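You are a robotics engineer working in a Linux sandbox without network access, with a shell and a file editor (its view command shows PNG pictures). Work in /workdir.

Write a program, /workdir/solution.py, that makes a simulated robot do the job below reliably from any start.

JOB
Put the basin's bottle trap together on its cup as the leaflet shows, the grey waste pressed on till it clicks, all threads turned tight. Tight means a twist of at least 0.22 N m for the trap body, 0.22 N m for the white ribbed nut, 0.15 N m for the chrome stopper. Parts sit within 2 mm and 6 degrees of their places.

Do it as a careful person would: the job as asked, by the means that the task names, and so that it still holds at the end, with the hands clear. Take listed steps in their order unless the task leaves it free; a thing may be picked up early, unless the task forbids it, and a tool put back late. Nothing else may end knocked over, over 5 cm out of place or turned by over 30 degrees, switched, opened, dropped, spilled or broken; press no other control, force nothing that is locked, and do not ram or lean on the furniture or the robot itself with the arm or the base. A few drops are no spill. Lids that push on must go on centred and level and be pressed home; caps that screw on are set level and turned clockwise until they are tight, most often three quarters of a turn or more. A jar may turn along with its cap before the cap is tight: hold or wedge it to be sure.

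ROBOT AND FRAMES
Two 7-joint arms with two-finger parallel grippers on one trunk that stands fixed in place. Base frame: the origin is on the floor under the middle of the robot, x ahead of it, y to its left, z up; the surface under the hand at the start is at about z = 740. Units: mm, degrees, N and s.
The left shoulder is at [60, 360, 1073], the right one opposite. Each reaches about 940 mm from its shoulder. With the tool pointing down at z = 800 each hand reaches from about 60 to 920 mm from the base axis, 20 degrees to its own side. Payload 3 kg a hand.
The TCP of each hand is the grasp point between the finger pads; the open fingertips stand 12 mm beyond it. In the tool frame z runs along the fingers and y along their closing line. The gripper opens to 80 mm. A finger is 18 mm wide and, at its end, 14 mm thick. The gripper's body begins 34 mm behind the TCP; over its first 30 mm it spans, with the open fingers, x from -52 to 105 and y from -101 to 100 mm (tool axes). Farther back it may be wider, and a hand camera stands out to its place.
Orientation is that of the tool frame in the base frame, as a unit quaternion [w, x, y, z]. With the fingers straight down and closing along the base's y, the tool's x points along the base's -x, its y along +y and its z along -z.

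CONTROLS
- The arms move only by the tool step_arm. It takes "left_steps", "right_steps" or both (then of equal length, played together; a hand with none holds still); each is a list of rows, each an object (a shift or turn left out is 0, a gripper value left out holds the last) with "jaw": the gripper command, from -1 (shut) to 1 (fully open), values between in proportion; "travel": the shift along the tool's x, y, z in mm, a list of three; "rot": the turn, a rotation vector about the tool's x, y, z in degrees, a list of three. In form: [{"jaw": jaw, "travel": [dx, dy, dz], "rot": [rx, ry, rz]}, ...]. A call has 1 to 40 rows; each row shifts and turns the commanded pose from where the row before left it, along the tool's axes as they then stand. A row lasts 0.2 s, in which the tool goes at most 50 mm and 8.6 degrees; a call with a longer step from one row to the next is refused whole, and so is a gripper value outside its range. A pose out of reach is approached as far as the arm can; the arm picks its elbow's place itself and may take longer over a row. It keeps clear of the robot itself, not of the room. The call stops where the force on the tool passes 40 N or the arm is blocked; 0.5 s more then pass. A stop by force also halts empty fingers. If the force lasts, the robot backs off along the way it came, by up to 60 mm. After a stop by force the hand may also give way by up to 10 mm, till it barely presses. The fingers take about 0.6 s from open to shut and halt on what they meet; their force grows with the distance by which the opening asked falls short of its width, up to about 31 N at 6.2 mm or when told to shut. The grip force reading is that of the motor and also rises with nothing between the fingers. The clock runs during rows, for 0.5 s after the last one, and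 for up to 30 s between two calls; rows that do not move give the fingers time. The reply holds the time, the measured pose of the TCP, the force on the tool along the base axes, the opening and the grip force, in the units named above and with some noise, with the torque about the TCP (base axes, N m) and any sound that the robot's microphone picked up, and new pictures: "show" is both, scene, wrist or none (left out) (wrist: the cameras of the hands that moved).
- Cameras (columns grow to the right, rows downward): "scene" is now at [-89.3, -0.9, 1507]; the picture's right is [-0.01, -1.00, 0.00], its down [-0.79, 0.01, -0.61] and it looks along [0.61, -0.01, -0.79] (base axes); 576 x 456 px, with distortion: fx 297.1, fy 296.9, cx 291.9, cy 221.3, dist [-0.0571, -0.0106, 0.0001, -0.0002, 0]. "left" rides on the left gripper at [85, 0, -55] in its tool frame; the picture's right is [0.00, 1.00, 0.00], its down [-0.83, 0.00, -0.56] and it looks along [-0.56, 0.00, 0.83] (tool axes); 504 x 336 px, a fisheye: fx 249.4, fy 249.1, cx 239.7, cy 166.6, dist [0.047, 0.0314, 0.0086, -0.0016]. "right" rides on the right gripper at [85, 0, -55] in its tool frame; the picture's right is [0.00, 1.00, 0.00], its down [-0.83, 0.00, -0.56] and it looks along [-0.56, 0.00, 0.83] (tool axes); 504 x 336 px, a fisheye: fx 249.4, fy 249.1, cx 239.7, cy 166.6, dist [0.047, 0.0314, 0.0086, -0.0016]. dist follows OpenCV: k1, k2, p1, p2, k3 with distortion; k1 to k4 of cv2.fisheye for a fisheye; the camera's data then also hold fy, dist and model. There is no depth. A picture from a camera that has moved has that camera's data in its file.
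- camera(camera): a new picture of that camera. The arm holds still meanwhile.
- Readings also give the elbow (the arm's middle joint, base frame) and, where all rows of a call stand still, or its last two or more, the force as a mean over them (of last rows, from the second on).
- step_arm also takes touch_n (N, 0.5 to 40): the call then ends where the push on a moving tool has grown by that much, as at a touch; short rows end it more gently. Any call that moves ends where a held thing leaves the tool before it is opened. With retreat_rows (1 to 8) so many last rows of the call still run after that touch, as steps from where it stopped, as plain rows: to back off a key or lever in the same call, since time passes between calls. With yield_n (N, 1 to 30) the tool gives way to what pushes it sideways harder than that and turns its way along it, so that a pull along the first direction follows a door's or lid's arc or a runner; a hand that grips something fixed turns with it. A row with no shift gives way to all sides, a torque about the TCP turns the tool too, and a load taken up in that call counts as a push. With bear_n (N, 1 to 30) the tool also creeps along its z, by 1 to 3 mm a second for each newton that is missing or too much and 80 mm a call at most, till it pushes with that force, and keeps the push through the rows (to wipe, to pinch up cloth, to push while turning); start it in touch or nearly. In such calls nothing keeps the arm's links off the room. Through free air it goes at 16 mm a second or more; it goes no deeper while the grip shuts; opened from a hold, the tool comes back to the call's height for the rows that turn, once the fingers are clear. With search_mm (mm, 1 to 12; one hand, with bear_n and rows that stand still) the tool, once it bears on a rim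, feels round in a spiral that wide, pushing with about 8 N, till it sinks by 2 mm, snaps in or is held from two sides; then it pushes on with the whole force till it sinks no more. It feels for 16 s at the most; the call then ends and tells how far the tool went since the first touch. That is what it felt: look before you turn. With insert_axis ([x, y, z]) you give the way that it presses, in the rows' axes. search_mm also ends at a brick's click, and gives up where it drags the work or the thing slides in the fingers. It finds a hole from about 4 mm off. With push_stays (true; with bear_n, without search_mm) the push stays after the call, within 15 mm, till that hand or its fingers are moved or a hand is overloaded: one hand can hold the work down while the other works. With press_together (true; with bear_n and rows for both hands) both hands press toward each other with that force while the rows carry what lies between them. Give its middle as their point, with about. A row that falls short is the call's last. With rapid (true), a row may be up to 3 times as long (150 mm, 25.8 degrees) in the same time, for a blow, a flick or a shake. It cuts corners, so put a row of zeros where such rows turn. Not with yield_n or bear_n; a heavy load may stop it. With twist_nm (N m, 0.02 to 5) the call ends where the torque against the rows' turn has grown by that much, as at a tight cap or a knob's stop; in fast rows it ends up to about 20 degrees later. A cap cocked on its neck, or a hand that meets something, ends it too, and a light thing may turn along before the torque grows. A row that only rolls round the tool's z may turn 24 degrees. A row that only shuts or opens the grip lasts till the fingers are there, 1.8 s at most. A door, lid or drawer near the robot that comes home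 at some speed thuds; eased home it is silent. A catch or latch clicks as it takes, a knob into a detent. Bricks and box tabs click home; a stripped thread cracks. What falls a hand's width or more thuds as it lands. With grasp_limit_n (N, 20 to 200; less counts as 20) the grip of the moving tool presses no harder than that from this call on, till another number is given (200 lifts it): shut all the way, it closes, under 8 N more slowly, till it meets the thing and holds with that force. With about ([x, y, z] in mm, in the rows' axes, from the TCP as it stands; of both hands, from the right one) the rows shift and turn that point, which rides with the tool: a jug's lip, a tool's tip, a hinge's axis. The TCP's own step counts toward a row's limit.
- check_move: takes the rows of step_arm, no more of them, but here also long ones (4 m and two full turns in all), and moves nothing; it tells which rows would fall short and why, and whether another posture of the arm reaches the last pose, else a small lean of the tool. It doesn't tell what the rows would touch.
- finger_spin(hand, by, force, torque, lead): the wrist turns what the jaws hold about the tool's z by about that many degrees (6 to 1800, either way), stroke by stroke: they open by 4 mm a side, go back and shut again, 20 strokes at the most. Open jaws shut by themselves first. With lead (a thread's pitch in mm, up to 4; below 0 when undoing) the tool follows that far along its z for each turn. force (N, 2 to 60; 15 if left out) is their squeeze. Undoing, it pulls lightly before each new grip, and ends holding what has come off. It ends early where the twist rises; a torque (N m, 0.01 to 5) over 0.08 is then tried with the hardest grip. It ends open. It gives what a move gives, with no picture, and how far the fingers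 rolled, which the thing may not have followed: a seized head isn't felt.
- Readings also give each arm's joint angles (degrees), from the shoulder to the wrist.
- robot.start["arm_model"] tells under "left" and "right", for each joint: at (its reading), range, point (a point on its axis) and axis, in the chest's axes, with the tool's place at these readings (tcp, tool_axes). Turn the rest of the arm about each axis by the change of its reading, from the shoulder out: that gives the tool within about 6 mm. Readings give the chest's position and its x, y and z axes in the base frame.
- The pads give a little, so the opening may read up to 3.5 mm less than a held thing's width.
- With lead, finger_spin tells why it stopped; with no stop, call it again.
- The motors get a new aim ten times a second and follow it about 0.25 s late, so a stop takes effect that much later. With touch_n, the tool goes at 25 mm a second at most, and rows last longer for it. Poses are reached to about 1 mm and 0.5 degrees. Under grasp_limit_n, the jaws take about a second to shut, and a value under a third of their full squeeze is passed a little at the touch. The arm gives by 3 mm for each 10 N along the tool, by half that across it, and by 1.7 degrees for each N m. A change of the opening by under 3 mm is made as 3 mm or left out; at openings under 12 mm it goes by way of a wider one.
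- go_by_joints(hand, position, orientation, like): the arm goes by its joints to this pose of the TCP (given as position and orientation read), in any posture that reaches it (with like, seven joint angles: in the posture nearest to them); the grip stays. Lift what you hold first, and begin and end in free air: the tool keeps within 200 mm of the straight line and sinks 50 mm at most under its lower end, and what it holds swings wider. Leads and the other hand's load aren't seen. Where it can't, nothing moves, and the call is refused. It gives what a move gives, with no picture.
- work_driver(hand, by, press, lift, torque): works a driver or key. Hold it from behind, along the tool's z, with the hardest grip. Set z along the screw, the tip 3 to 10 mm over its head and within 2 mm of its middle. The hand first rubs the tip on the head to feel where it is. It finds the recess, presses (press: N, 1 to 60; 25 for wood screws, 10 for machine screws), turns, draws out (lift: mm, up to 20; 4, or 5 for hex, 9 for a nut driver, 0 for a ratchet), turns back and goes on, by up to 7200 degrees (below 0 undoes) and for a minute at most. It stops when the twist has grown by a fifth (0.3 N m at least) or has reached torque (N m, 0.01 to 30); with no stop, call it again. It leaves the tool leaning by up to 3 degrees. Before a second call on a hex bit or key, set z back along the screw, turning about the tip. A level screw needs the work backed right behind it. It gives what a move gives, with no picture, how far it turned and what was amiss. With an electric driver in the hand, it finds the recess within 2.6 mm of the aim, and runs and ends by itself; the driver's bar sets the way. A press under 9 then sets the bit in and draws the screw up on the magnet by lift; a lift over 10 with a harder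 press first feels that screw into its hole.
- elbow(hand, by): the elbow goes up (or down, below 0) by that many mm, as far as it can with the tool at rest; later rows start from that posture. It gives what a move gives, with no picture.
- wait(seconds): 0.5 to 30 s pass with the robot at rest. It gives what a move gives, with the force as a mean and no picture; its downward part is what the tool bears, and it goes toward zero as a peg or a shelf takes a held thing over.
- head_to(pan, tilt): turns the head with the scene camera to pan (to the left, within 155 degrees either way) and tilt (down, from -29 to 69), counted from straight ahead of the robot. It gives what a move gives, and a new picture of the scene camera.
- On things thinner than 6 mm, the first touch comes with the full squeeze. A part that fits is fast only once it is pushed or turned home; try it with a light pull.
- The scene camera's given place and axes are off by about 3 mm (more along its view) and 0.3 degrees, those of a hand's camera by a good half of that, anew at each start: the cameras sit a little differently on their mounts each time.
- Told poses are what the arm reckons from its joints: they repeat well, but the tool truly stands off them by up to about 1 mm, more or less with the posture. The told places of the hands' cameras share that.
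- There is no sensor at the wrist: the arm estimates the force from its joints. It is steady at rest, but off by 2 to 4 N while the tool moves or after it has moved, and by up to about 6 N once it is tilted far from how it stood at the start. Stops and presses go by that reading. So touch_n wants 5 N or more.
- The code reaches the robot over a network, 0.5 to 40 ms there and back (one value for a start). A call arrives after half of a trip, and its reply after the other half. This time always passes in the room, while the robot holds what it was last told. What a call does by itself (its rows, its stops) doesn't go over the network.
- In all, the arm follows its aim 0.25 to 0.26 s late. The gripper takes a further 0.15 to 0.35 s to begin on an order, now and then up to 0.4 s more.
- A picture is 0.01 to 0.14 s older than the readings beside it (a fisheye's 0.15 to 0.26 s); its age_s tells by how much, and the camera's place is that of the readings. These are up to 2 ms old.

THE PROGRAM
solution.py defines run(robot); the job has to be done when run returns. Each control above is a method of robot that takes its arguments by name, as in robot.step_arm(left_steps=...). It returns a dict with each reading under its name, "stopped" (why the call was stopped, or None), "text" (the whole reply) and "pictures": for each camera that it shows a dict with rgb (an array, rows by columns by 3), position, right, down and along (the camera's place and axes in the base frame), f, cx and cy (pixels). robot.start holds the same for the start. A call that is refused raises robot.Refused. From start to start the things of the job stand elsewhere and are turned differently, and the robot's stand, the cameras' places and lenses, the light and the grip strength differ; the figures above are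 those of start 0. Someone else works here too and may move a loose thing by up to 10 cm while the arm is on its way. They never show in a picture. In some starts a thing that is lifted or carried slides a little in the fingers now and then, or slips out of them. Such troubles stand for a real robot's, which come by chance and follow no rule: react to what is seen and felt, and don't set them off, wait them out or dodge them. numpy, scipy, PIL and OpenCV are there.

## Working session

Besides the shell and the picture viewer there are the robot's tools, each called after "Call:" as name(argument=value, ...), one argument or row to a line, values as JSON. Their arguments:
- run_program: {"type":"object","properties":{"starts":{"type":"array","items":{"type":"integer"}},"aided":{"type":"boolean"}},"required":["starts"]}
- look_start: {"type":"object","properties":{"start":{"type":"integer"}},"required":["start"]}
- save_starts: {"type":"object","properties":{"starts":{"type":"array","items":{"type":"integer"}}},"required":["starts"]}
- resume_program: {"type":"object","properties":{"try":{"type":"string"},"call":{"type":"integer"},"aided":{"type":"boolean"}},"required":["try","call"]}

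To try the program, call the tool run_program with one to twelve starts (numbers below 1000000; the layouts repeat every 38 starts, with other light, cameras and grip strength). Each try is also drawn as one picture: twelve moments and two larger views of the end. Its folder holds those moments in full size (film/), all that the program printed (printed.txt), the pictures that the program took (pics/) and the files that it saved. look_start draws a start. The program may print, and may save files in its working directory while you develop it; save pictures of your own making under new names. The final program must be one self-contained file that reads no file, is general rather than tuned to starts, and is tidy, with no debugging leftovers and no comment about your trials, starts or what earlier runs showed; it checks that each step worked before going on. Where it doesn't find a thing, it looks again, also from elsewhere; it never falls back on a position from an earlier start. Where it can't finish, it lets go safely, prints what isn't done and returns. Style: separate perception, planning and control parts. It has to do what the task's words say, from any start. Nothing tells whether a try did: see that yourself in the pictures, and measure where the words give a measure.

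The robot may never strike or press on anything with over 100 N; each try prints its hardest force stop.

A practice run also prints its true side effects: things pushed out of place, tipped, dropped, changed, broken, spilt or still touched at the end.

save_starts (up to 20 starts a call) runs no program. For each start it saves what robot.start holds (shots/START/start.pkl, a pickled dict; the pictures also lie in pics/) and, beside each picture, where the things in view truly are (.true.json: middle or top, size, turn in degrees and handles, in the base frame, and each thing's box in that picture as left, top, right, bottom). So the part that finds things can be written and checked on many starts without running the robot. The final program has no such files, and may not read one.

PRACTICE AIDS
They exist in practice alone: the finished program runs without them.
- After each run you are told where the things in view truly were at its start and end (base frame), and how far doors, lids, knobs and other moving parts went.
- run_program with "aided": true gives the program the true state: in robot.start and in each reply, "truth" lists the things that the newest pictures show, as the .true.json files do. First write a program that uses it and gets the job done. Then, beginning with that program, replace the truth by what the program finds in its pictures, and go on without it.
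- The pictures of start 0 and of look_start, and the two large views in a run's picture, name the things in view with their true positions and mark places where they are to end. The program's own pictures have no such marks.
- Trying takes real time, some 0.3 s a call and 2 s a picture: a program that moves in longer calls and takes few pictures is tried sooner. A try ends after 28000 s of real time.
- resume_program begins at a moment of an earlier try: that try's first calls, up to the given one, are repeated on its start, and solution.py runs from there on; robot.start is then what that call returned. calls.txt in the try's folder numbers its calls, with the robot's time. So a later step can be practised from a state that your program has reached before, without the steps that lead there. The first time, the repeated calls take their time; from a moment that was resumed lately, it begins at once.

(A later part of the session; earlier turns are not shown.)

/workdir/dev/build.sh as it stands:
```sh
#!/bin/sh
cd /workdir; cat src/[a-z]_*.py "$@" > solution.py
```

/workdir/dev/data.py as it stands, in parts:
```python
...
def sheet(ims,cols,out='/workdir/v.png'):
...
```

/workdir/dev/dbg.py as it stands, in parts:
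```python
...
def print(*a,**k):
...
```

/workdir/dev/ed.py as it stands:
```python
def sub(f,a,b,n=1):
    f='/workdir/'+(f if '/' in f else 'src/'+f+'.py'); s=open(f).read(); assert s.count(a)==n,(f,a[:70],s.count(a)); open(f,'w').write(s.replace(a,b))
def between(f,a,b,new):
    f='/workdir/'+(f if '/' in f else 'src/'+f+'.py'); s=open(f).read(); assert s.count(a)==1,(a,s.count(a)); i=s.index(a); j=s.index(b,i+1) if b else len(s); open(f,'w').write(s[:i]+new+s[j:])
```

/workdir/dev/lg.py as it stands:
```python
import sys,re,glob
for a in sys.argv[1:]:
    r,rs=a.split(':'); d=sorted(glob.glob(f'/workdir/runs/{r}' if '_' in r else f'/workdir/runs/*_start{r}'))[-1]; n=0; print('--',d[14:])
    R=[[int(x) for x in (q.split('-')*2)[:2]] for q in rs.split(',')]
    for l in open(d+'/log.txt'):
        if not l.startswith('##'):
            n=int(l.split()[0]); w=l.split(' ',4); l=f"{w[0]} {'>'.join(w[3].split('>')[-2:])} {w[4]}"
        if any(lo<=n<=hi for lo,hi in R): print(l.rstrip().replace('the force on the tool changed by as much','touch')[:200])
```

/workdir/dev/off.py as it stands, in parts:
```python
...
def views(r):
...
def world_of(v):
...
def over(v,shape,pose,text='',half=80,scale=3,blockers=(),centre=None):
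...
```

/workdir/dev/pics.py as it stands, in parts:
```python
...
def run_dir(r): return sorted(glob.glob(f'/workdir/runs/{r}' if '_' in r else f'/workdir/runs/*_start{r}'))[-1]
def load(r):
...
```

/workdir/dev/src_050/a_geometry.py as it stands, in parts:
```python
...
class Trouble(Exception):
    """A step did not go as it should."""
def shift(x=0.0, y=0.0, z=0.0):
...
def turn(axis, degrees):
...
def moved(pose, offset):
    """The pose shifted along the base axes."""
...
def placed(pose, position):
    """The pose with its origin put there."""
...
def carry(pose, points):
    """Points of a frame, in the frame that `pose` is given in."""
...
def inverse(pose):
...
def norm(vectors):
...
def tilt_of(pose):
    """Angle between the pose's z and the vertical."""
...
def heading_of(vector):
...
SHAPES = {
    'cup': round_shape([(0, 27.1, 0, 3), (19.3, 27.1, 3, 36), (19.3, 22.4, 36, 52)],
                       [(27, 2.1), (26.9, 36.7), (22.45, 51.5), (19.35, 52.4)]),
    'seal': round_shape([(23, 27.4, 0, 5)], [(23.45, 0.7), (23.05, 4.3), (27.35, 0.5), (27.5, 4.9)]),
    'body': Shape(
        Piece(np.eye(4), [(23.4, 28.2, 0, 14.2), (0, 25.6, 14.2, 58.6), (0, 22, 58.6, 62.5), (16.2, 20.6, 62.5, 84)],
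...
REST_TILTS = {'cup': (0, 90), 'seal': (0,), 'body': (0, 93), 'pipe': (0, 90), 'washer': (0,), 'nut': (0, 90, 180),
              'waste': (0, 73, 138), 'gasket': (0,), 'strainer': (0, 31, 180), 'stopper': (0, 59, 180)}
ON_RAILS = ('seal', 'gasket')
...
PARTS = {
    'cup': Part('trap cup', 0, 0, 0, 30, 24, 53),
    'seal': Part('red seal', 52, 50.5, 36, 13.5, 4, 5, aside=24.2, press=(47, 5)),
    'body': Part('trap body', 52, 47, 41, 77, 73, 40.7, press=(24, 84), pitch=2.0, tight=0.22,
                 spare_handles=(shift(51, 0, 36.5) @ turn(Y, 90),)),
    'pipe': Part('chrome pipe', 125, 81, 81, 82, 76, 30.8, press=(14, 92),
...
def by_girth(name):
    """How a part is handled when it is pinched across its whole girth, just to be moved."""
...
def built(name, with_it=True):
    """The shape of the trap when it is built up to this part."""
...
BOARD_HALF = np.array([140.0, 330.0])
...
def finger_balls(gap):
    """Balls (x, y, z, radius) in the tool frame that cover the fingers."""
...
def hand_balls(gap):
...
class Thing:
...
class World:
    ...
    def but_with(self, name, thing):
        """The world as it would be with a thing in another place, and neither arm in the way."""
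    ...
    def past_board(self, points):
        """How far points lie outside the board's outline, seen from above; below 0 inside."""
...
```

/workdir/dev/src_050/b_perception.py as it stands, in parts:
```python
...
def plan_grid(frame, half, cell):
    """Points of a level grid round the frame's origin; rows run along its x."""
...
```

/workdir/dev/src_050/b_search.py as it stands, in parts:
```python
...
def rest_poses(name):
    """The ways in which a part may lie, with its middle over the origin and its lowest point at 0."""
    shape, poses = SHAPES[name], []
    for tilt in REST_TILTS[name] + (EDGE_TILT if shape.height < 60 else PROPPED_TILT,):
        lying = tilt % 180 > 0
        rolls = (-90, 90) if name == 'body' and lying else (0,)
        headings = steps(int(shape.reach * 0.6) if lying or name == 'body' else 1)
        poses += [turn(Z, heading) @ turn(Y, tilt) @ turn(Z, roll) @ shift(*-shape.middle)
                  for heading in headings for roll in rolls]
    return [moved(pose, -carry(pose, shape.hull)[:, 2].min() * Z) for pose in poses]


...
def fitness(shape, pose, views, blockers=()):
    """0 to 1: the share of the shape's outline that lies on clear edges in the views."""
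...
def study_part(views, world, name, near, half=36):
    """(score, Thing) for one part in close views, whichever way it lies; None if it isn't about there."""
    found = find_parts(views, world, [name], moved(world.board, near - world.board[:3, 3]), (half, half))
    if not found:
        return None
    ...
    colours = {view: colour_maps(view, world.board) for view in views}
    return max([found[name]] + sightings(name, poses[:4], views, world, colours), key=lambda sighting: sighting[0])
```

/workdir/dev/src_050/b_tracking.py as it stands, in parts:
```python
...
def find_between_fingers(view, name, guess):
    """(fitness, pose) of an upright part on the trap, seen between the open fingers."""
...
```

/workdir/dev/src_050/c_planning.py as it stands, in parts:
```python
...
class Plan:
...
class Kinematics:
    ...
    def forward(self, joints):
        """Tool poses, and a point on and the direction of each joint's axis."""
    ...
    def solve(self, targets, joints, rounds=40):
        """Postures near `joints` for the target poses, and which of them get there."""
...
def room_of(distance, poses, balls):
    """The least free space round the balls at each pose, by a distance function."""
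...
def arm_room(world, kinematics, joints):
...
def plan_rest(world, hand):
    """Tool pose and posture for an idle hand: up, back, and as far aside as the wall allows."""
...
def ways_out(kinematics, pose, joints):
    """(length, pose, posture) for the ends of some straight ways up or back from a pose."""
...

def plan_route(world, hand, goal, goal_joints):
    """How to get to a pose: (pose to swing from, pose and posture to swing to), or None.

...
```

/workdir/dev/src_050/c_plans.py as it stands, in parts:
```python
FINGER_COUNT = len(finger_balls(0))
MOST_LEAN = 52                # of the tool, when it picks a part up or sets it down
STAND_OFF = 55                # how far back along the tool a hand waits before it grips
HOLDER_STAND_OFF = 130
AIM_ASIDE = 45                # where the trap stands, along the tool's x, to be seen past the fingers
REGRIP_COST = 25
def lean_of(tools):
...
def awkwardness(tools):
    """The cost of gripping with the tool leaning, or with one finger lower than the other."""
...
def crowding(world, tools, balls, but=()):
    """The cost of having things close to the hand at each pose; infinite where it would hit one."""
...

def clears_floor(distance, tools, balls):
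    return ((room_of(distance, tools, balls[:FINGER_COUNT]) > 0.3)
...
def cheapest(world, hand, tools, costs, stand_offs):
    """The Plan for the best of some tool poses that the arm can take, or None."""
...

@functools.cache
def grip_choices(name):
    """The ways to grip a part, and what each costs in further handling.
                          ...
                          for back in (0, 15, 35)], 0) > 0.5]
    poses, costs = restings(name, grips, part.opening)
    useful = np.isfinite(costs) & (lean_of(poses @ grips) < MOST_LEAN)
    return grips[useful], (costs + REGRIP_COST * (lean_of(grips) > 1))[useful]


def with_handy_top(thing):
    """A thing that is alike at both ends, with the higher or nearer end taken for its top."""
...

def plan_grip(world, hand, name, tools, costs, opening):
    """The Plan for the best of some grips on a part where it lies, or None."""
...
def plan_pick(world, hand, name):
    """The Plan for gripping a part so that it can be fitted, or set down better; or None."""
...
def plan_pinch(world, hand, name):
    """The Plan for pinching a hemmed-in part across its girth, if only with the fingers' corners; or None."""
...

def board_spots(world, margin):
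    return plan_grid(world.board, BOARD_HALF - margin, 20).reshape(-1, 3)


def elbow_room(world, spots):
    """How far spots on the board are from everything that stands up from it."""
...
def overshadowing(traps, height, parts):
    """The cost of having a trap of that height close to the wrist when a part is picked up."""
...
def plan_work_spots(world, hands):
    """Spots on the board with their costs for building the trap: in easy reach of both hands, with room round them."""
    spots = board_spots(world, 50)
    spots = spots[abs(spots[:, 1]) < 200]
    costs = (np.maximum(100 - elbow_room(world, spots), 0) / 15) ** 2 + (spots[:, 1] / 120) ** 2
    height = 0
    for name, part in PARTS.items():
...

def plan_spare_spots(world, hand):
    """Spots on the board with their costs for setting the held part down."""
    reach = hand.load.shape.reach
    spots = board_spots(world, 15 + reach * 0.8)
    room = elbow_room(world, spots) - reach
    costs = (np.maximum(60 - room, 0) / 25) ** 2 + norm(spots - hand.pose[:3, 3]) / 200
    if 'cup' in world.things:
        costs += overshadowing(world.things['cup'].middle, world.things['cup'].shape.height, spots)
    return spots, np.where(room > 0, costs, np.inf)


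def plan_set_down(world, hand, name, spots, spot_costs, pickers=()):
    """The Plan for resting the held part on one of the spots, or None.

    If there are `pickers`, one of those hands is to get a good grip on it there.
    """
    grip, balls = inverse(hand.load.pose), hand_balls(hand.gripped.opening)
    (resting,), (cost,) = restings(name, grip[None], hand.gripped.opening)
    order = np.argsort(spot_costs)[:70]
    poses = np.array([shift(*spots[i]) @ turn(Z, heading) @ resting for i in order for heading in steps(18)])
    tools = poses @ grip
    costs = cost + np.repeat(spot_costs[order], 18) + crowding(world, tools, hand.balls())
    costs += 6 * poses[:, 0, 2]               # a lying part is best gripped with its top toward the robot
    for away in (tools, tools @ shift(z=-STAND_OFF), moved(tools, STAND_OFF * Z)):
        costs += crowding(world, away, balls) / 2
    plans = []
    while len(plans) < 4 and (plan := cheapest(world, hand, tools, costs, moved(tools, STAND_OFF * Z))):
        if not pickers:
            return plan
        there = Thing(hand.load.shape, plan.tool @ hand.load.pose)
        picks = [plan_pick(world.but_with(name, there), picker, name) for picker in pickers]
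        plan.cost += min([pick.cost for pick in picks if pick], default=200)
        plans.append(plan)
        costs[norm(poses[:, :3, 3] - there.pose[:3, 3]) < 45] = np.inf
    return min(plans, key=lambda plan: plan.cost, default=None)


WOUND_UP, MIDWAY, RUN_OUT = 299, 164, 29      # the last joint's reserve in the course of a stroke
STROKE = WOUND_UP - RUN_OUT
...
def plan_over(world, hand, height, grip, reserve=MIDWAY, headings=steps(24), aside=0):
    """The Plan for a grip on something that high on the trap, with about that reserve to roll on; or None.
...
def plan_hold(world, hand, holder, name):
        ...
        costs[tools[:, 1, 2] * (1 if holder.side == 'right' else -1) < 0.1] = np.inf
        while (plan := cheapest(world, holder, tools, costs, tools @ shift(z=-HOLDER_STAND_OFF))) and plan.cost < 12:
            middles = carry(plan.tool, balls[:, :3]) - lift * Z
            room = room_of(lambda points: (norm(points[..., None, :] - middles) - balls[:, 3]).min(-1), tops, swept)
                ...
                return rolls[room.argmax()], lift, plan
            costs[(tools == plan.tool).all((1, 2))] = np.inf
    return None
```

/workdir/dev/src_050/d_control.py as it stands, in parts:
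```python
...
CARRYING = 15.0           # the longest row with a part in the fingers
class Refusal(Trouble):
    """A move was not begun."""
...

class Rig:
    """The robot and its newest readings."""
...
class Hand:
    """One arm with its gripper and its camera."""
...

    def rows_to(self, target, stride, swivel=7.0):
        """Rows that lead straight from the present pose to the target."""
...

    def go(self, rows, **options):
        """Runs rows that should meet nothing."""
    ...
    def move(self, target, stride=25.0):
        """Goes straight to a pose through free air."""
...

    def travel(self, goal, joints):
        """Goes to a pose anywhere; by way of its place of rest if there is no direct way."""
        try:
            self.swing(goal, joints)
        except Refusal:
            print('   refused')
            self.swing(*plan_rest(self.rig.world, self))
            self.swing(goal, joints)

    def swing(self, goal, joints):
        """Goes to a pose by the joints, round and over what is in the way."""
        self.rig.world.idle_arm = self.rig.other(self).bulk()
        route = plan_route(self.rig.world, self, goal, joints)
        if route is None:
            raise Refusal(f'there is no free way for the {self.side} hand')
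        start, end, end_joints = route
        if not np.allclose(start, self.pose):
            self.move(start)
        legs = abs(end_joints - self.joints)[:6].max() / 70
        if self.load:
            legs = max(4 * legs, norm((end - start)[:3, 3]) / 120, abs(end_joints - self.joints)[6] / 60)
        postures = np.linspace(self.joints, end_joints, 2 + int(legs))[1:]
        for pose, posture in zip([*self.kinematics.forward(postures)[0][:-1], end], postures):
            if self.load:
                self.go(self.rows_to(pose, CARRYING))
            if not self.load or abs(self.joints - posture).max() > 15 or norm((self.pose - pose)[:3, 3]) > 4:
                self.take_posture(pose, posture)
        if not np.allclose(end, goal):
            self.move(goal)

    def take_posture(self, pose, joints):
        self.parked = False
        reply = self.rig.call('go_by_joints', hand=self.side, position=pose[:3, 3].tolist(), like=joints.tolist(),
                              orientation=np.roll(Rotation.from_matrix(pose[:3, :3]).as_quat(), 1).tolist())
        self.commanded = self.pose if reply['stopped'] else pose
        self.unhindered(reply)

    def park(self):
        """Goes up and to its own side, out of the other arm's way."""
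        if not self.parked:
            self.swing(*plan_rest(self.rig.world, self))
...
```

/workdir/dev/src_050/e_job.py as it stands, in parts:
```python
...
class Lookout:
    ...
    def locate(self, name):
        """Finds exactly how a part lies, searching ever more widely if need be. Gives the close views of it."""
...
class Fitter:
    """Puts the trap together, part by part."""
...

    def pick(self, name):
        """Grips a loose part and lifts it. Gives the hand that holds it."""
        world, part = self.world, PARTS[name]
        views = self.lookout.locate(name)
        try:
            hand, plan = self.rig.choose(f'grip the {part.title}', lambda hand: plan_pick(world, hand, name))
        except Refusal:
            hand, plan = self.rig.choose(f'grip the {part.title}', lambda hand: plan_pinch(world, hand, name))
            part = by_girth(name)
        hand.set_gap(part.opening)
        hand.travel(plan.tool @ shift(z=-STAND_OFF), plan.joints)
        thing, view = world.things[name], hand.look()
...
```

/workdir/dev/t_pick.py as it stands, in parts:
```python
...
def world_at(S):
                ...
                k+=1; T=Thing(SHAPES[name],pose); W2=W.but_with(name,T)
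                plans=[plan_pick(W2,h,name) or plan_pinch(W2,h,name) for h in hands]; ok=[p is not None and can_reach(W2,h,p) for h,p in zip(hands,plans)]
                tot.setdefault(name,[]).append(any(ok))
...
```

View /workdir/v.png

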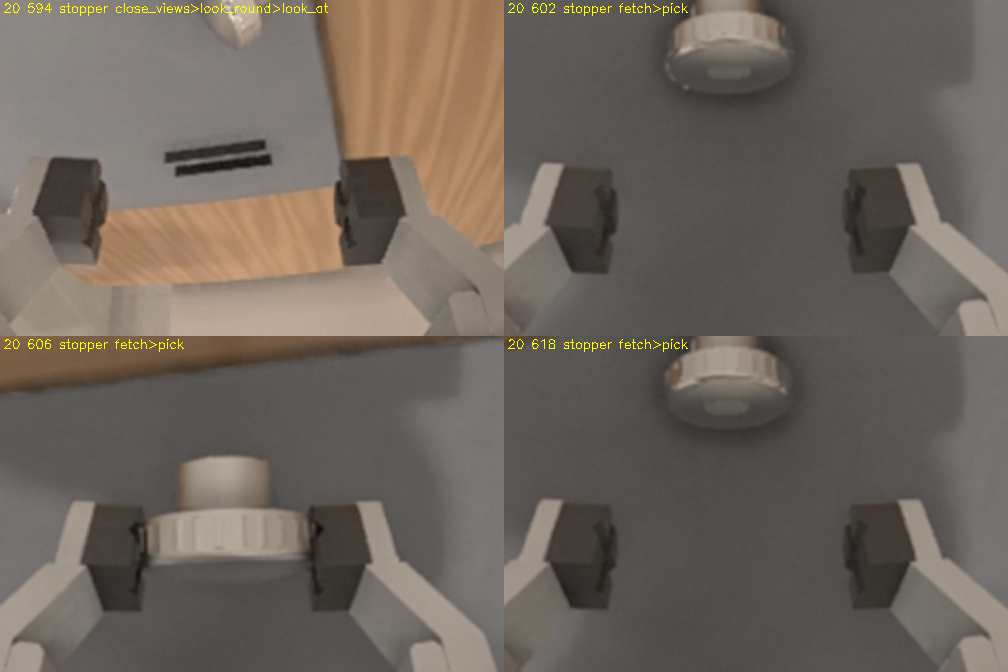

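```bash
cd /workdir && export OMP_NUM_THREADS=1 OPENBLAS_NUM_THREADS=1 && grep -h "STOP" runs/050_start22/log.txt runs/048_start31/log.txt | grep -v "changed by as much" | cut -c1-220; python dev/lg.py 20:345-353 | cut -c1-170; grep -h "take_posture" runs/050*/log.txt | grep -E "g[0-9.]+/[1-9][0-9]" | wc -l; python - <<'E'
exec(open('/workdir/dev/off.py').read())
V=views('050_start20'); ims=[]
L=[v for v in V.values() if v.d['part']=='stopper' and 'close_views' in v.d['tag']]
for a,b in list(zip(L[::2],L[1::2]))[1:6:2]:
    W=world_of(a); t=a.d['truth']['stopper']; r=study_part([a,b],W,'stopper',np.array(t['centre'],float)); print(a.n,t['centre'],t['tilt'],r[0],r[1].middle,tilt_of(r[1].pose),fitness(r[1].shape,r[1].pose,[a,b]))
    ims+=[over(v,r[1].shape,r[1].pose,half=40,scale=4) for v in(a,b)]
v=V[352]; s,p=find_between_fingers(v,'nut',shift(*v.tool[:2,3],750+121)); print(s,p[:3,3],v.d['truth']['nut']); ims.append(over(v,SHAPES['nut'],p,half=80,scale=2))
sheet(ims,4)
E
```

```text
609 1078s gasket fetch>pick>grip r [661.4 -266.6 771.2] F[-1.1 1.2 -0.9] Tz0.05 g40.0/4 q112/-17 STOP the held thing left the tool; the comman
696 1236s strainer seat>press_down>press>feel l [632.4 8.2 956.4] F[-1.1 0.3 1.3] Tz0.05 g24.3/0 q97/-13 STOP the force on the tool passed its limit a
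227 418s pipe fetch>pick>look r [770.5 -110.4 886.6] F[-0.7 0.8 0.3] Tz-0.01 g21.1/0 q-115 STOP the held thing left the tool; the comman |pipe [771, -112] z[750, 843] t2 y75 |cup [643, -29] z[750, 802] t0 y-127
453 845s waste seat>press_down>press>feel r [651.5 -30.3 946.3] F[2.0 -0.1 0.8] Tz0.14 g42.9/0 q-115 STOP the force on the tool passed its limit a
-- 050_start20
345 screw_down r [537.3 112.6 896.3] F[0.1 1.2 -0.5] Tz0.02 g66.2/0 q99/-87
346 screw_down>look r [537.2 112.5 896.1] F[0.0 1.2 -0.3] Tz0.06 g66.2/0 q99/-87 |nut [538, 113] z[869, 891] t0 y9 |cup [538, 113] z[750, 802] t0 y-9
##    stroke [1.3 0.3] 3.1 2.5 0.3
347 screw_down r [538.5 113.7 895.2] F[-0.8 1.0 -1.8] Tz0.08 g66.2/0 q98/-170
348 grip>set_gap r [537.7 113.9 895.1] F[-0.9 1.9 -1.6] Tz0.1 g50.3/33 q98/-170
349 screw_down>stroke r [538.7 113.4 894.1] F[1.0 0.3 0.0] Tz-0.09 g50.3/33 q97/80
350 let_go>set_gap r [538.6 113.5 894.1] F[0.5 0.7 -0.4] Tz-0.1 g66.2/0 q97/80
351 screw_down r [538.4 113.1 894.6] F[-1.5 2.0 -0.6] Tz-0.09 g66.2/0 q98/-86
352 screw_down>look r [538.1 113.5 894.3] F[-1.3 2.2 -0.5] Tz-0.02 g66.2/0 q98/-86 |nut [542, 111] z[868, 890] t0 y99 |cup [542, 111] z[750, 802] t0 y-39
## While fitting the white ribbed nut: the white ribbed nut is not between the fingers.
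353 free_hand>feel r [538.0 113.2 949.4] F[-1.5 0.8 -1.1] Tz-0.08 g66.2/0 q97/-86
## BEGIN nut cpu 66
63
592 [759.0, 51.0, 765.0] 56 0.2749137741033043 [759.69  50.01 765.09] 58.99999930841437 0.5192566676745959
629 [762.0, 35.0, 765.0] 56 0.25095718990899835 [763.22  33.55 765.02] 58.99999949614741 0.5010511764574325
667 [749.0, 31.0, 765.0] 56 0.2750310902350579 [748.42  29.93 765.25] 58.99999946532866 0.5151526526627179
0.12427697476406079 [540.98 115.13 873.04] {'name': 'white ribbed nut', 'centre': [542.0, 111.0, 879.0], 'size': [50.0, 50.0, 22.0], 'yaw': 99.0, 'tilt': 0, 'foot_top_z': [868.0, 890.0]}
```

View /workdir/v.png

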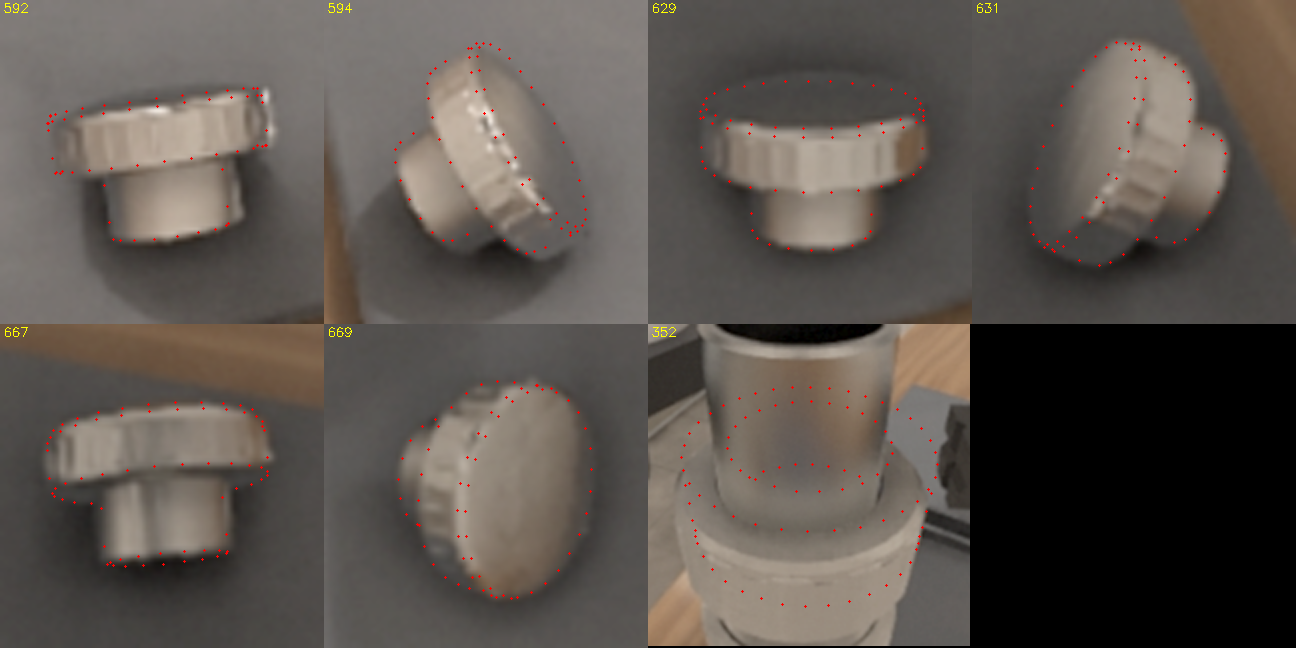

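```bash
cd /workdir && export OMP_NUM_THREADS=1 OPENBLAS_NUM_THREADS=1 && PYTHONPATH=dev python - <<'E'
from ed import sub, between
sub('a_geometry',"'stopper': (0, 59, 180)","'stopper': (0, 56, 180)")
sub('b_search',"steps(int(shape.reach * 0.6) if lying or name == 'body' else 1)","steps(max(int(shape.reach * 0.6), 18) if lying or name == 'body' else 1)")
sub('b_search',"poses[:4], views","poses[:6], views")
between('c_planning','def plan_route(world, hand, goal, goal_joints):',None,'''def room_wanted(world, hand, goal, path):
    """The free space that a hand should have at each pose of a way: less near ends that are tight themselves."""
    ends = np.array([hand.pose, goal])
    from_ends = norm(path[..., None, :3, 3] - ends[:, :3, 3])
    return np.minimum((room_of(world.distance, ends, hand.balls()) - 4 + from_ends / 6).min(-1), 25)


def plan_route(world, hand, goal, goal_joints):
    """How an empty hand gets to a pose: (pose to swing from, pose and posture to swing to), or None.

    The bits before and after the swing are straight lines. A swing is fast, so it must not come
    down to a height at which something might stand unseen.
    """
    kinematics, balls = hand.kinematics, hand.balls()

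    def free_ways(pose, joints):
        return [way for way in ways_out(kinematics, pose, joints)
                if not way[0] or min(room_of(world.distance, pose, balls) - 6, 6)
                < room_of(world.distance, kinematics.forward(np.linspace(joints, way[2], 8))[0], balls).min()]

    pairs, tight = itertools.product(free_ways(hand.pose, hand.joints), free_ways(goal, goal_joints)), []
    for (_, start, start_joints), (_, end, end_joints) in sorted(pairs, key=lambda pair: pair[0][0] + pair[1][0]):
        swing = np.linspace(start_joints, end_joints, 40)
        path = kinematics.forward(swing)[0]
        lowest = room_of(lambda points: points[..., 2], path, balls)
        sunk = np.maximum.accumulate(lowest) - lowest
        if ((sunk < 25) | (room_of(world.headroom, path, balls) > 10)).all():
            wanted = np.maximum(room_wanted(world, hand, goal, path), 8)
            ease = min((room_of(world.distance, path, balls) / wanted).min(), arm_room(world, kinematics, swing).min() / 15)
            if ease >= 1:
                return start, end, end_joints
            if ease > 0.5:
                tight.append((ease, (start, end, end_joints)))
    return max(tight, key=lambda route: route[0])[1] if tight else None


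def plan_carry(world, hand, goal, goal_joints):
    """How a hand with a load gets to a pose, no higher than it must: (poses, postures) along the way, or None."""
    kinematics, balls, middle = hand.kinematics, hand.balls(), hand.load.middle[None]
    seeds, lifts = np.linspace(hand.joints, goal_joints, 25), np.arange(0, 280, 20.0)
    line = np.linspace(carry(hand.pose, middle)[0], carry(goal, middle)[0], 25)
    line[:, 2] = line[:, 2].min()
    level = kinematics.forward(seeds)[0]
    level = moved(level, line - carry(level, middle)[:, 0])
    aside = np.sin(np.linspace(0, np.pi, 25))[:, None] * turn(Z, heading_of(line[-1] - line[0]))[:3, 1]
    ways = []
    for bend in (0, 70, -70, 140, -140):
        poses = np.array([moved(level, bend * aside + lift * Z) for lift in lifts])
        free = room_of(world.distance, poses, balls) > room_wanted(world, hand, goal, poses)
        free = np.minimum.accumulate(free[::-1])[::-1]
        if free[-1].all():
            rise = (lifts[free.argmax(0)] - 25 * np.maximum(abs(np.arange(25)[:, None] - np.arange(25)) - 1, 0)).max(1)
            astray = np.maximum(world.past_board(line + bend * aside) + 40, 0)
            ways.append((np.mean(rise + 3 * astray) + abs(bend) / 4, moved(poses[0], rise[:, None] * Z)))
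    for _, path in sorted(ways, key=lambda way: way[0]):
        postures, reached = kinematics.solve(path, seeds)
        if reached[1:].all() and abs(np.diff(postures, axis=0)).max() < 40 and arm_room(world, kinematics, postures).min() > 5:
            return path, postures
    return None


def can_reach(world, hand, plan):
    """Whether the hand has a free way to where it waits for a Plan."""
    planner = plan_carry if hand.load else plan_route
    return planner(world, hand, hand.kinematics.forward(plan.joints[None])[0][0], plan.joints) is not None
''')
between('c_plans','def clears_floor(distance, tools, balls):','@functools.cache','''def grazing(floor_distance, tools, balls, give=0):
    """The cost of having the hand close to the floor at each pose; infinite where it dips in by more than `give`."""
    fingers, palm = (room_of(floor_distance, tools, some) for some in np.split(balls, [FINGER_COUNT]))
    cost = (np.maximum(15 - palm, 0) / 4) ** 2 + np.maximum(-fingers, 0) ** 2 / 2
    return np.where((fingers + give > 0.3) & (palm + give > 5), cost, np.inf)


def ranked_plans(world, hand, tools, costs, stand_offs, apart=1.0):
    """Plans for those of some tool poses that the arm can take: the cheaper ones first, and no two much alike."""
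    kinematics, ranked, given = hand.kinematics, np.argsort(costs)[:np.isfinite(costs).sum()], []
    for first in range(0, min(len(ranked), 1000), 100):
        batch = ranked[first:first + 100]
        joints, strain = kinematics.postures(tools[batch])
        waiting, reached = kinematics.solve(stand_offs[batch], joints)
        room = np.minimum(arm_room(world, kinematics, joints), arm_room(world, kinematics, waiting))
        total = np.where(reached & (room > 10), costs[batch] + strain + kinematics.strain(waiting), np.inf)
        for best in np.argsort(total)[:np.isfinite(total).sum()]:
            tool = tools[batch[best]]
            if all(np.linalg.norm((tool - other) * [2, 2, 2, 1 / 30]) > apart for other in given):
                given.append(tool)
                yield Plan(total[best], tool, waiting[best])


def restings(name, grips, opening, give=0):
    """For each grip: the best pose in which to set the part on a floor at height 0, and what that costs."""
    shape, balls = SHAPES[name], hand_balls(opening)
    poses, costs = np.zeros(grips.shape), np.full(len(grips), np.inf)
    for tilt, roll in itertools.product(REST_TILTS[name], (-90, 90) if name == 'body' else steps(36)):
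        pose = turn(Y, tilt) @ turn(Z, roll) @ shift(*-shape.middle)
        pose = moved(pose, -carry(pose, shape.hull)[:, 2].min() * Z)
        tools = pose @ grips
        cost = tilt / 3 + awkwardness(tools) + np.where(lean_of(tools) < MOST_LEAN + give, 0, np.inf)
        cost[cost < costs] += grazing(lambda points: points[..., 2], tools[cost < costs], balls, give)
        poses[cost < costs], costs = pose, np.minimum(cost, costs)
    return poses, costs


''')
sub('c_plans','''    poses, costs = restings(name, grips, part.opening)
    useful = np.isfinite(costs) & (lean_of(poses @ grips) < MOST_LEAN)
    return grips[useful], (costs + REGRIP_COST * (lean_of(grips) > 1))[useful]
''','''    costs = restings(name, grips, part.opening)[1] + REGRIP_COST * (lean_of(grips) > 1)
    return grips[np.isfinite(costs)], costs[np.isfinite(costs)]
''')
between('c_plans','def plan_grip(world','def board_spots','''def grip_plans(world, hand, name, tools, costs, opening):
    """Plans for those of some grips on a part for which there is room where it lies, the best first."""
    balls = hand_balls(opening)
    fair = (lean_of(tools) < MOST_LEAN) & (abs(tools[:, 2, 1]) < 0.45)
    tools, costs = tools[fair], (costs + awkwardness(tools))[fair] + grazing(world.floor_distance, tools[fair], balls)
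    tools, costs = tools[np.isfinite(costs)], costs[np.isfinite(costs)]
    for back in (0, 15, 35, STAND_OFF):
        costs += crowding(world, tools @ shift(z=-back), balls, but=[name]) / 4
        costs += crowding(world, moved(tools, back * Z), balls, but=[name]) / 4
    return ranked_plans(world, hand, tools, costs, tools @ shift(z=-STAND_OFF))


def pick_plans(world, hand, name):
    """Plans for gripping a part so that it can be fitted, or set down better."""
    grips, costs = grip_choices(name)
    if name == 'body':
        costs = costs + 2 * (1 + grips[:, 0, 0])      # its outlet is best kept out of the camera's view
    return grip_plans(world, hand, name, world.things[name].pose @ grips, costs, PARTS[name].opening)


def pinch_plans(world, hand, name):
    """Plans for pinching a hemmed-in part across its girth, if only with the fingers' corners."""
    thing, opening = world.things[name], by_girth(name).opening
    length, fingers = thing.shape.height, finger_balls(opening)
    widest = max(thing.shape.pieces[0].tubes, key=lambda tube: tube[1])
    heights = [np.mean(widest[2:])] + ([0.15 * length, 0.6 * length] if length > 51 else [])
    tools = thing.pose @ np.array([shift(z=height) @ turn(Z, heading) @ turn(Y, slant) @ shift(z=-6)
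                                   for height in heights for heading in steps(36) for slant in steps(36)])
    tools = moved(tools, np.maximum(1.2 - room_of(world.floor_distance, tools, fingers), 0)[:, None] * Z)
    tools = tools[np.min([room_of(thing.distance, tools @ shift(z=-back), hand_balls(opening))
                          for back in (0, 15, 35)], 0) > 1]
    return grip_plans(world, hand, name, tools, 0, opening)


def first_in_reach(world, hand, plans):
    """The first of the Plans to which the hand has a free way, or None."""
    return next((plan for plan in itertools.islice(plans, 12) if can_reach(world, hand, plan)), None)


''')
between('c_plans','def plan_spare_spots(world, hand):','WOUND_UP, MIDWAY','''def plan_spare_spots(world, hand):
    """Spots on the board with their costs for setting the held part down."""
    reach = hand.load.shape.reach
    spots = board_spots(world, 15 + reach * 0.8, 35)
    room = elbow_room(world, spots) - reach
    costs = (np.maximum(60 - room, 0) / 25) ** 2 + norm(spots - hand.pose[:3, 3]) / 200 + brinkmanship(world, spots)
    if 'cup' in world.things:
        costs += overshadowing(world.things['cup'].middle, world.things['cup'].shape.height, spots)
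    return spots, np.where(room > 0, costs, np.inf)


def plan_set_down(world, hand, name, spots, spot_costs, pickers=()):
    """The Plan for resting the held part on one of the spots, or None.

    If there are `pickers`, one of those hands is to get a good grip on it there.
    """
    grip, balls = inverse(hand.load.pose), hand_balls(hand.gripped.opening)
    (resting,), (cost,) = restings(name, grip[None], hand.gripped.opening, give=10)
    order = np.argsort(spot_costs)[:60]
    poses = np.array([shift(*spots[i]) @ turn(Z, heading) @ resting for i in order for heading in steps(18)])
    tools = poses @ grip
    costs = cost + np.repeat(spot_costs[order], 18) + crowding(world, tools, hand.balls())
    costs += norm((tools - hand.pose)[:, :3, 0]) + 3 * poses[:, 0, 2]     # a lying part's top should face the robot
    for away in (tools, tools @ shift(z=-STAND_OFF), moved(tools, STAND_OFF * Z)):
        costs += crowding(world, away, balls) / 2
    plans = ranked_plans(world, hand, tools, costs, moved(tools, STAND_OFF * Z), apart=2.2 if pickers else 1.0)
    if not pickers:
        return first_in_reach(world, hand, plans)

    def with_next_pick(plan):
        then = world.but_with(name, Thing(hand.load.shape, plan.tool @ hand.load.pose))
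        picks = [next(pick_plans(then, picker, name), None) for picker in pickers]
        return plan.cost + 2 * min([pick.cost for pick in picks if pick], default=200)

    return first_in_reach(world, hand, sorted(itertools.islice(plans, 24 if tilt_of(resting) > 1 else 6), key=with_next_pick))


''')
sub('c_plans','''def board_spots(world, margin):
    return plan_grid(world.board, BOARD_HALF - margin, 20).reshape(-1, 3)
''','''def board_spots(world, margin, spacing):
    return plan_grid(world.board, BOARD_HALF - margin, spacing).reshape(-1, 3)


def edge_risk(world, spots):
    """The cost of working toward the table's front edge, over which a part could roll."""
    return (np.minimum((spots - world.board[:3, 3]) @ world.board[:3, 0], 0) / 45) ** 2
''')
sub('c_plans','brinkmanship','edge_risk')
sub('c_plans',"spots = board_spots(world, 50)","spots = board_spots(world, 50, 20)")
sub('c_plans',"+ (spots[:, 1] / 120) ** 2\n","+ (spots[:, 1] / 120) ** 2 + edge_risk(world, spots)\n")
sub('c_plans','''        while (plan := cheapest(world, holder, tools, costs, tools @ shift(z=-HOLDER_STAND_OFF))) and plan.cost < 12:
''','''        plans = ranked_plans(world, holder, tools, costs, tools @ shift(z=-HOLDER_STAND_OFF), apart=0)
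        for plan in (plan for plan in plans if plan.cost < 12):
''')
sub('c_plans',"            costs[(tools == plan.tool).all((1, 2))] = np.inf\n","")
# control
between('d_control','    def rows_to(self','    def go(self','')
sub('d_control','''class Rig:''','''def rows_between(start, end, stride):
    """Rows of step_arm that lead straight from one pose to another."""
    change = inverse(start) @ end
    twist = Rotation.from_matrix(change[:3, :3]).as_rotvec()
    count = int(np.ceil(max(norm(change[:3, 3]) / stride, np.degrees(norm(twist)) / 7, 1)))
    return [{'travel': (change[:3, 3] @ cv2.Rodrigues(twist * row / count)[0] / count).tolist(),
             'rot': np.degrees(twist / count).tolist()} for row in range(count)]


class Rig:''')
sub('d_control','''    def go(self''','''    def rows_to(self, target, stride):
        return rows_between(self.commanded, target, stride)

    def go(self''')
between('d_control','    def travel(self, goal, joints):','    def take_posture','''    def travel(self, goal, joints):
        """Goes to a pose anywhere; an empty hand by way of its place of rest if there is no direct way."""
        if self.load:
            return self.convey(goal, joints)
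        try:
            self.swing(goal, joints)
        except Refusal:
            print('   refused')
            self.swing(*plan_rest(self.rig.world, self))
            self.swing(goal, joints)

    def way_to(self, planner, goal, joints):
        self.rig.world.idle_arm = self.rig.other(self).bulk()
        way = planner(self.rig.world, self, goal, joints)
        if way is None:
            raise Refusal(f'there is no free way for the {self.side} hand')
        return way

    def swing(self, goal, joints):
        """Goes to a pose by the joints, round and over what is in the way."""
        start, end, end_joints = self.way_to(plan_route, goal, joints)
        if not np.allclose(start, self.pose):
            self.move(start)
        postures = np.linspace(self.joints, end_joints, 2 + int(abs(end_joints - self.joints)[:6].max() / 70))[1:]
        for pose, posture in zip([*self.kinematics.forward(postures)[0][:-1], end], postures):
            self.take_posture(pose, posture)
        if not np.allclose(end, goal):
            self.move(goal)

    def convey(self, goal, joints):
        """Carries the load gently to a pose, a stretch at a time, keeping the arm near the planned postures."""
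        path, postures = self.way_to(plan_carry, goal, joints)
        for poses, stretch in zip(np.array_split(path, 5), np.array_split(postures, 5)):
            legs = zip([self.commanded, *poses], poses)
            self.go([row for start, end in legs for row in rows_between(start, end, CARRYING)])
            if abs(self.joints - stretch[-1]).max() > 20 or norm((self.pose - poses[-1])[:3, 3]) > 5:
                self.take_posture(poses[-1], stretch[-1])
        self.move(goal)

''')
sub('e_job','''        try:
            hand, plan = self.rig.choose(f'grip the {part.title}', lambda hand: plan_pick(world, hand, name))
        except Refusal:
            hand, plan = self.rig.choose(f'grip the {part.title}', lambda hand: plan_pinch(world, hand, name))
            part = by_girth(name)
''','''        hand, plan, part = self.choose_grip(name)
''')
sub('e_job','''    def pick(self, name):
        """Grips a loose part and lifts it. Gives the hand that holds it."""
        world, part = self.world, PARTS[name]
        views = self.lookout.locate(name)
''','''    def choose_grip(self, name):
        """The hand and the Plan for gripping a loose part, and the Part that tells how it is then handled."""
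        def choose(plans):
            return self.rig.choose(f'grip the {PARTS[name].title}',
                                   lambda hand: first_in_reach(self.world, hand, plans(self.world, hand, name)))

        try:
            return *choose(pick_plans), PARTS[name]
        except Refusal:
            return *choose(pinch_plans), by_girth(name)

    def pick(self, name):
        """Grips a loose part and lifts it. Gives the hand that holds it."""
        world, views = self.world, self.lookout.locate(name)
''')
sub('dev/t_pick.py',"plans=[plan_pick(W2,h,name) or plan_pinch(W2,h,name) for h in hands];","plans=[first_in_reach(W2,h,pick_plans(W2,h,name)) or first_in_reach(W2,h,pinch_plans(W2,h,name)) for h in hands];")
E
sh dev/build.sh dev/dbg.py; python dev/names.py | grep -v "unused local"
cat > dev/t_sim.py <<'E'
"""Kinematic dry run of picks, regrips and carries: python dev/t_sim.py SEED DROPS RUN[:part] ..."""
__name__='x'; exec(open('/workdir/dev/t_pick.py').read())
class FH(H):
    bulk=Hand.bulk; setbacks=0; gripped=None
    def park(s):
        if not s.parked:
            g=plan_rest(s.rig.world,s); s.way_to(plan_route,*g); s.pose,s.joints=g; s.gap=80; s.parked=True; s.parked_bulk=s.bulk()
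    way_to=Hand.way_to
    def at(s,pose,seed): s.pose=pose; s.joints=s.kinematics.solve(pose[None],seed)[0][0]; s.parked=False
class FR:
    other=Rig.other; choose=Rig.choose
def rig_at(S):
    R=FR(); R.world,_=world_at(S); R.hands=[FH(s,S) for s in('left','right')]
    for h in R.hands: h.rig=R; h.pose,h.joints=plan_rest(R.world,h); h.parked=True; h.parked_bulk=h.bulk()
    return R
def hi(h,path): return round(room_of(lambda p:p[...,2],path,np.c_[carry(h.load.pose,h.load.shape.hull),np.zeros(len(h.load.shape.hull))]).mean()-750)
def dry(R,name,out):
    F=Fitter(R); W=R.world
    for k in range(6):
        if name=='pipe': W.things[name]=with_handy_top(W.things[name])
        h,p,part=F.choose_grip(name); h.gap=part.opening; h.way_to(plan_route,p.tool@shift(z=-55),p.joints)
        T=W.things.pop(name); h.load=Thing(T.shape,inverse(p.tool)@T.pose); h.gripped=part; h.gap=part.width; h.at(moved(p.tool,55*Z),p.joints)
        out.append(f"t{tilt_of(T.pose):.0f}{h.side[0]}{'' if part is PARTS[name] else 'P'}{lean_of(h.load.pose):.0f}")
        if part is PARTS[name] and lean_of(h.load.pose)<5: break
        p=plan_set_down(W,h,name,*plan_spare_spots(W,h),R.hands)
        if p is None: raise Trouble('no set down')
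        out.append('^%d'%hi(h,h.way_to(plan_carry,moved(p.tool,55*Z),p.joints)[0]))
        W.things[name]=Thing(T.shape,p.tool@h.load.pose); h.load=None; h.gap=part.opening; h.at(p.tool@shift(z=-55),p.joints)
    else: raise Trouble('loop')
    if name=='cup':
        p=plan_set_down(W,h,name,*plan_work_spots(W,R.hands))
        if p is None: raise Trouble('no work spot')
        W.things['cup']=Thing(T.shape,shift(*(p.tool@h.load.pose)[:2,3],750)); out.append(str(W.things['cup'].middle[:2].round())); h.at(moved(p.tool,55*Z),p.joints)
    else:
        trap=W.things['cup']; p=plan_over(W,h,trap.shape.height+18,inverse(h.load.pose),WOUND_UP if PARTS[name].pitch else MIDWAY,aside=AIM_ASIDE)
        if p is None: raise Trouble('no over')
        out.append('^%d'%hi(h,h.way_to(plan_carry,p.tool@shift(-AIM_ASIDE),p.joints)[0])); h.load=None; h.gap=part.opening; trap.shape=built(name)
        h.at(placed(p.tool,trap.pose[:3,3]+(part.seat+part.grip+55)*Z),p.joints)
    h.load=None
def attempt(R,name):
    out=[]; t=time.process_time()
    try: dry(R,name,out); ok=True
    except Trouble as e: out.append('FAIL '+str(e)); ok=False
    return ok,f"{name} {' '.join(out)} ({time.process_time()-t:.0f}s)"
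if len(sys.argv)>3:
  rng=np.random.default_rng(int(sys.argv[1]))
  for r in sys.argv[3:]:
    r,_,only=r.partition(':'); A=pickle.load(open(pics.run_dir(r)+'/states.pkl','rb'))
    if only:
        S=next(S for S in A.values() if S['part']==only); print(r,attempt(rig_at(S),only)[1],flush=True)
    else:
        R=rig_at(A[min(A)]); line=[]
        for name in PARTS:
            ok,txt=attempt(R,name); line.append(txt)
            if not ok: break
        print(r,' | '.join(line),flush=True)
E
python dev/t_sim.py 0 0 3:body 26:waste 35:pipe 20:stopper 0 > /tmp/p1.txt 2>&1 & python dev/t_sim.py 0 0 6:washer 22:waste 23:waste 19:body 32:pipe > /tmp/p2.txt 2>&1; wait; cat /tmp/p1.txt /tmp/p2.txt
```

```text
undefined STATE in _resume
unused globals []
unused methods []
3 body t93l90 ^74 t93l45 ^41 t0l0 ^97 (16s)
26 waste t138r135 ^44 t138r98 ^51 t73r30 ^56 t0r0 ^111 (18s)
35 pipe t90r90 ^47 t90l45 ^45 t0r0 ^85 (16s)
20 stopper t180lP180 ^45 t180lP180 ^55 t180lP180 ^55 t180lP180 ^55 t180lP180 ^55 t180lP180 ^55 FAIL loop (11s)
0 cup t0l0 [438. -30.] (2s) | seal t0l0 ^73 (1s) | body t87l45 ^41 t0l0 ^58 (7s) | pipe t0l0 ^84 (1s) | washer t0r0 ^96 (2s) | nut t0r0 ^130 (1s) | waste t0r0 ^91 (1s) | gasket t0r0 ^135 (1s) | strainer t0r0 ^138 (1s) | stopper t0r0 ^171 (1s)
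6 washer t17r30 ^41 t0r0 ^145 (6s)
22 waste t138r142 ^143 t138r98 ^51 t73l30 ^51 t0l0 ^118 (20s)
23 waste t138r142 ^78 t138r112 ^50 t73r30 ^50 t0r0 ^96 (16s)
19 body t90r45 ^42 t0r0 ^69 (7s)
32 pipe t90r45 ^37 t0r0 ^74 (6s)
```

```bash
cd /workdir && ls && wc -l src/*.py
```

```text
dev
pics
runs
shots
solution.py
src
start0
tab.py
tab2.py
v.png
v2.png
v3.png
   402 src/a_geometry.py
   251 src/b_perception.py
   229 src/b_search.py
    95 src/b_tracking.py
   203 src/c_planning.py
   262 src/c_plans.py
   294 src/d_control.py
   496 src/e_job.py
  2232 total
```

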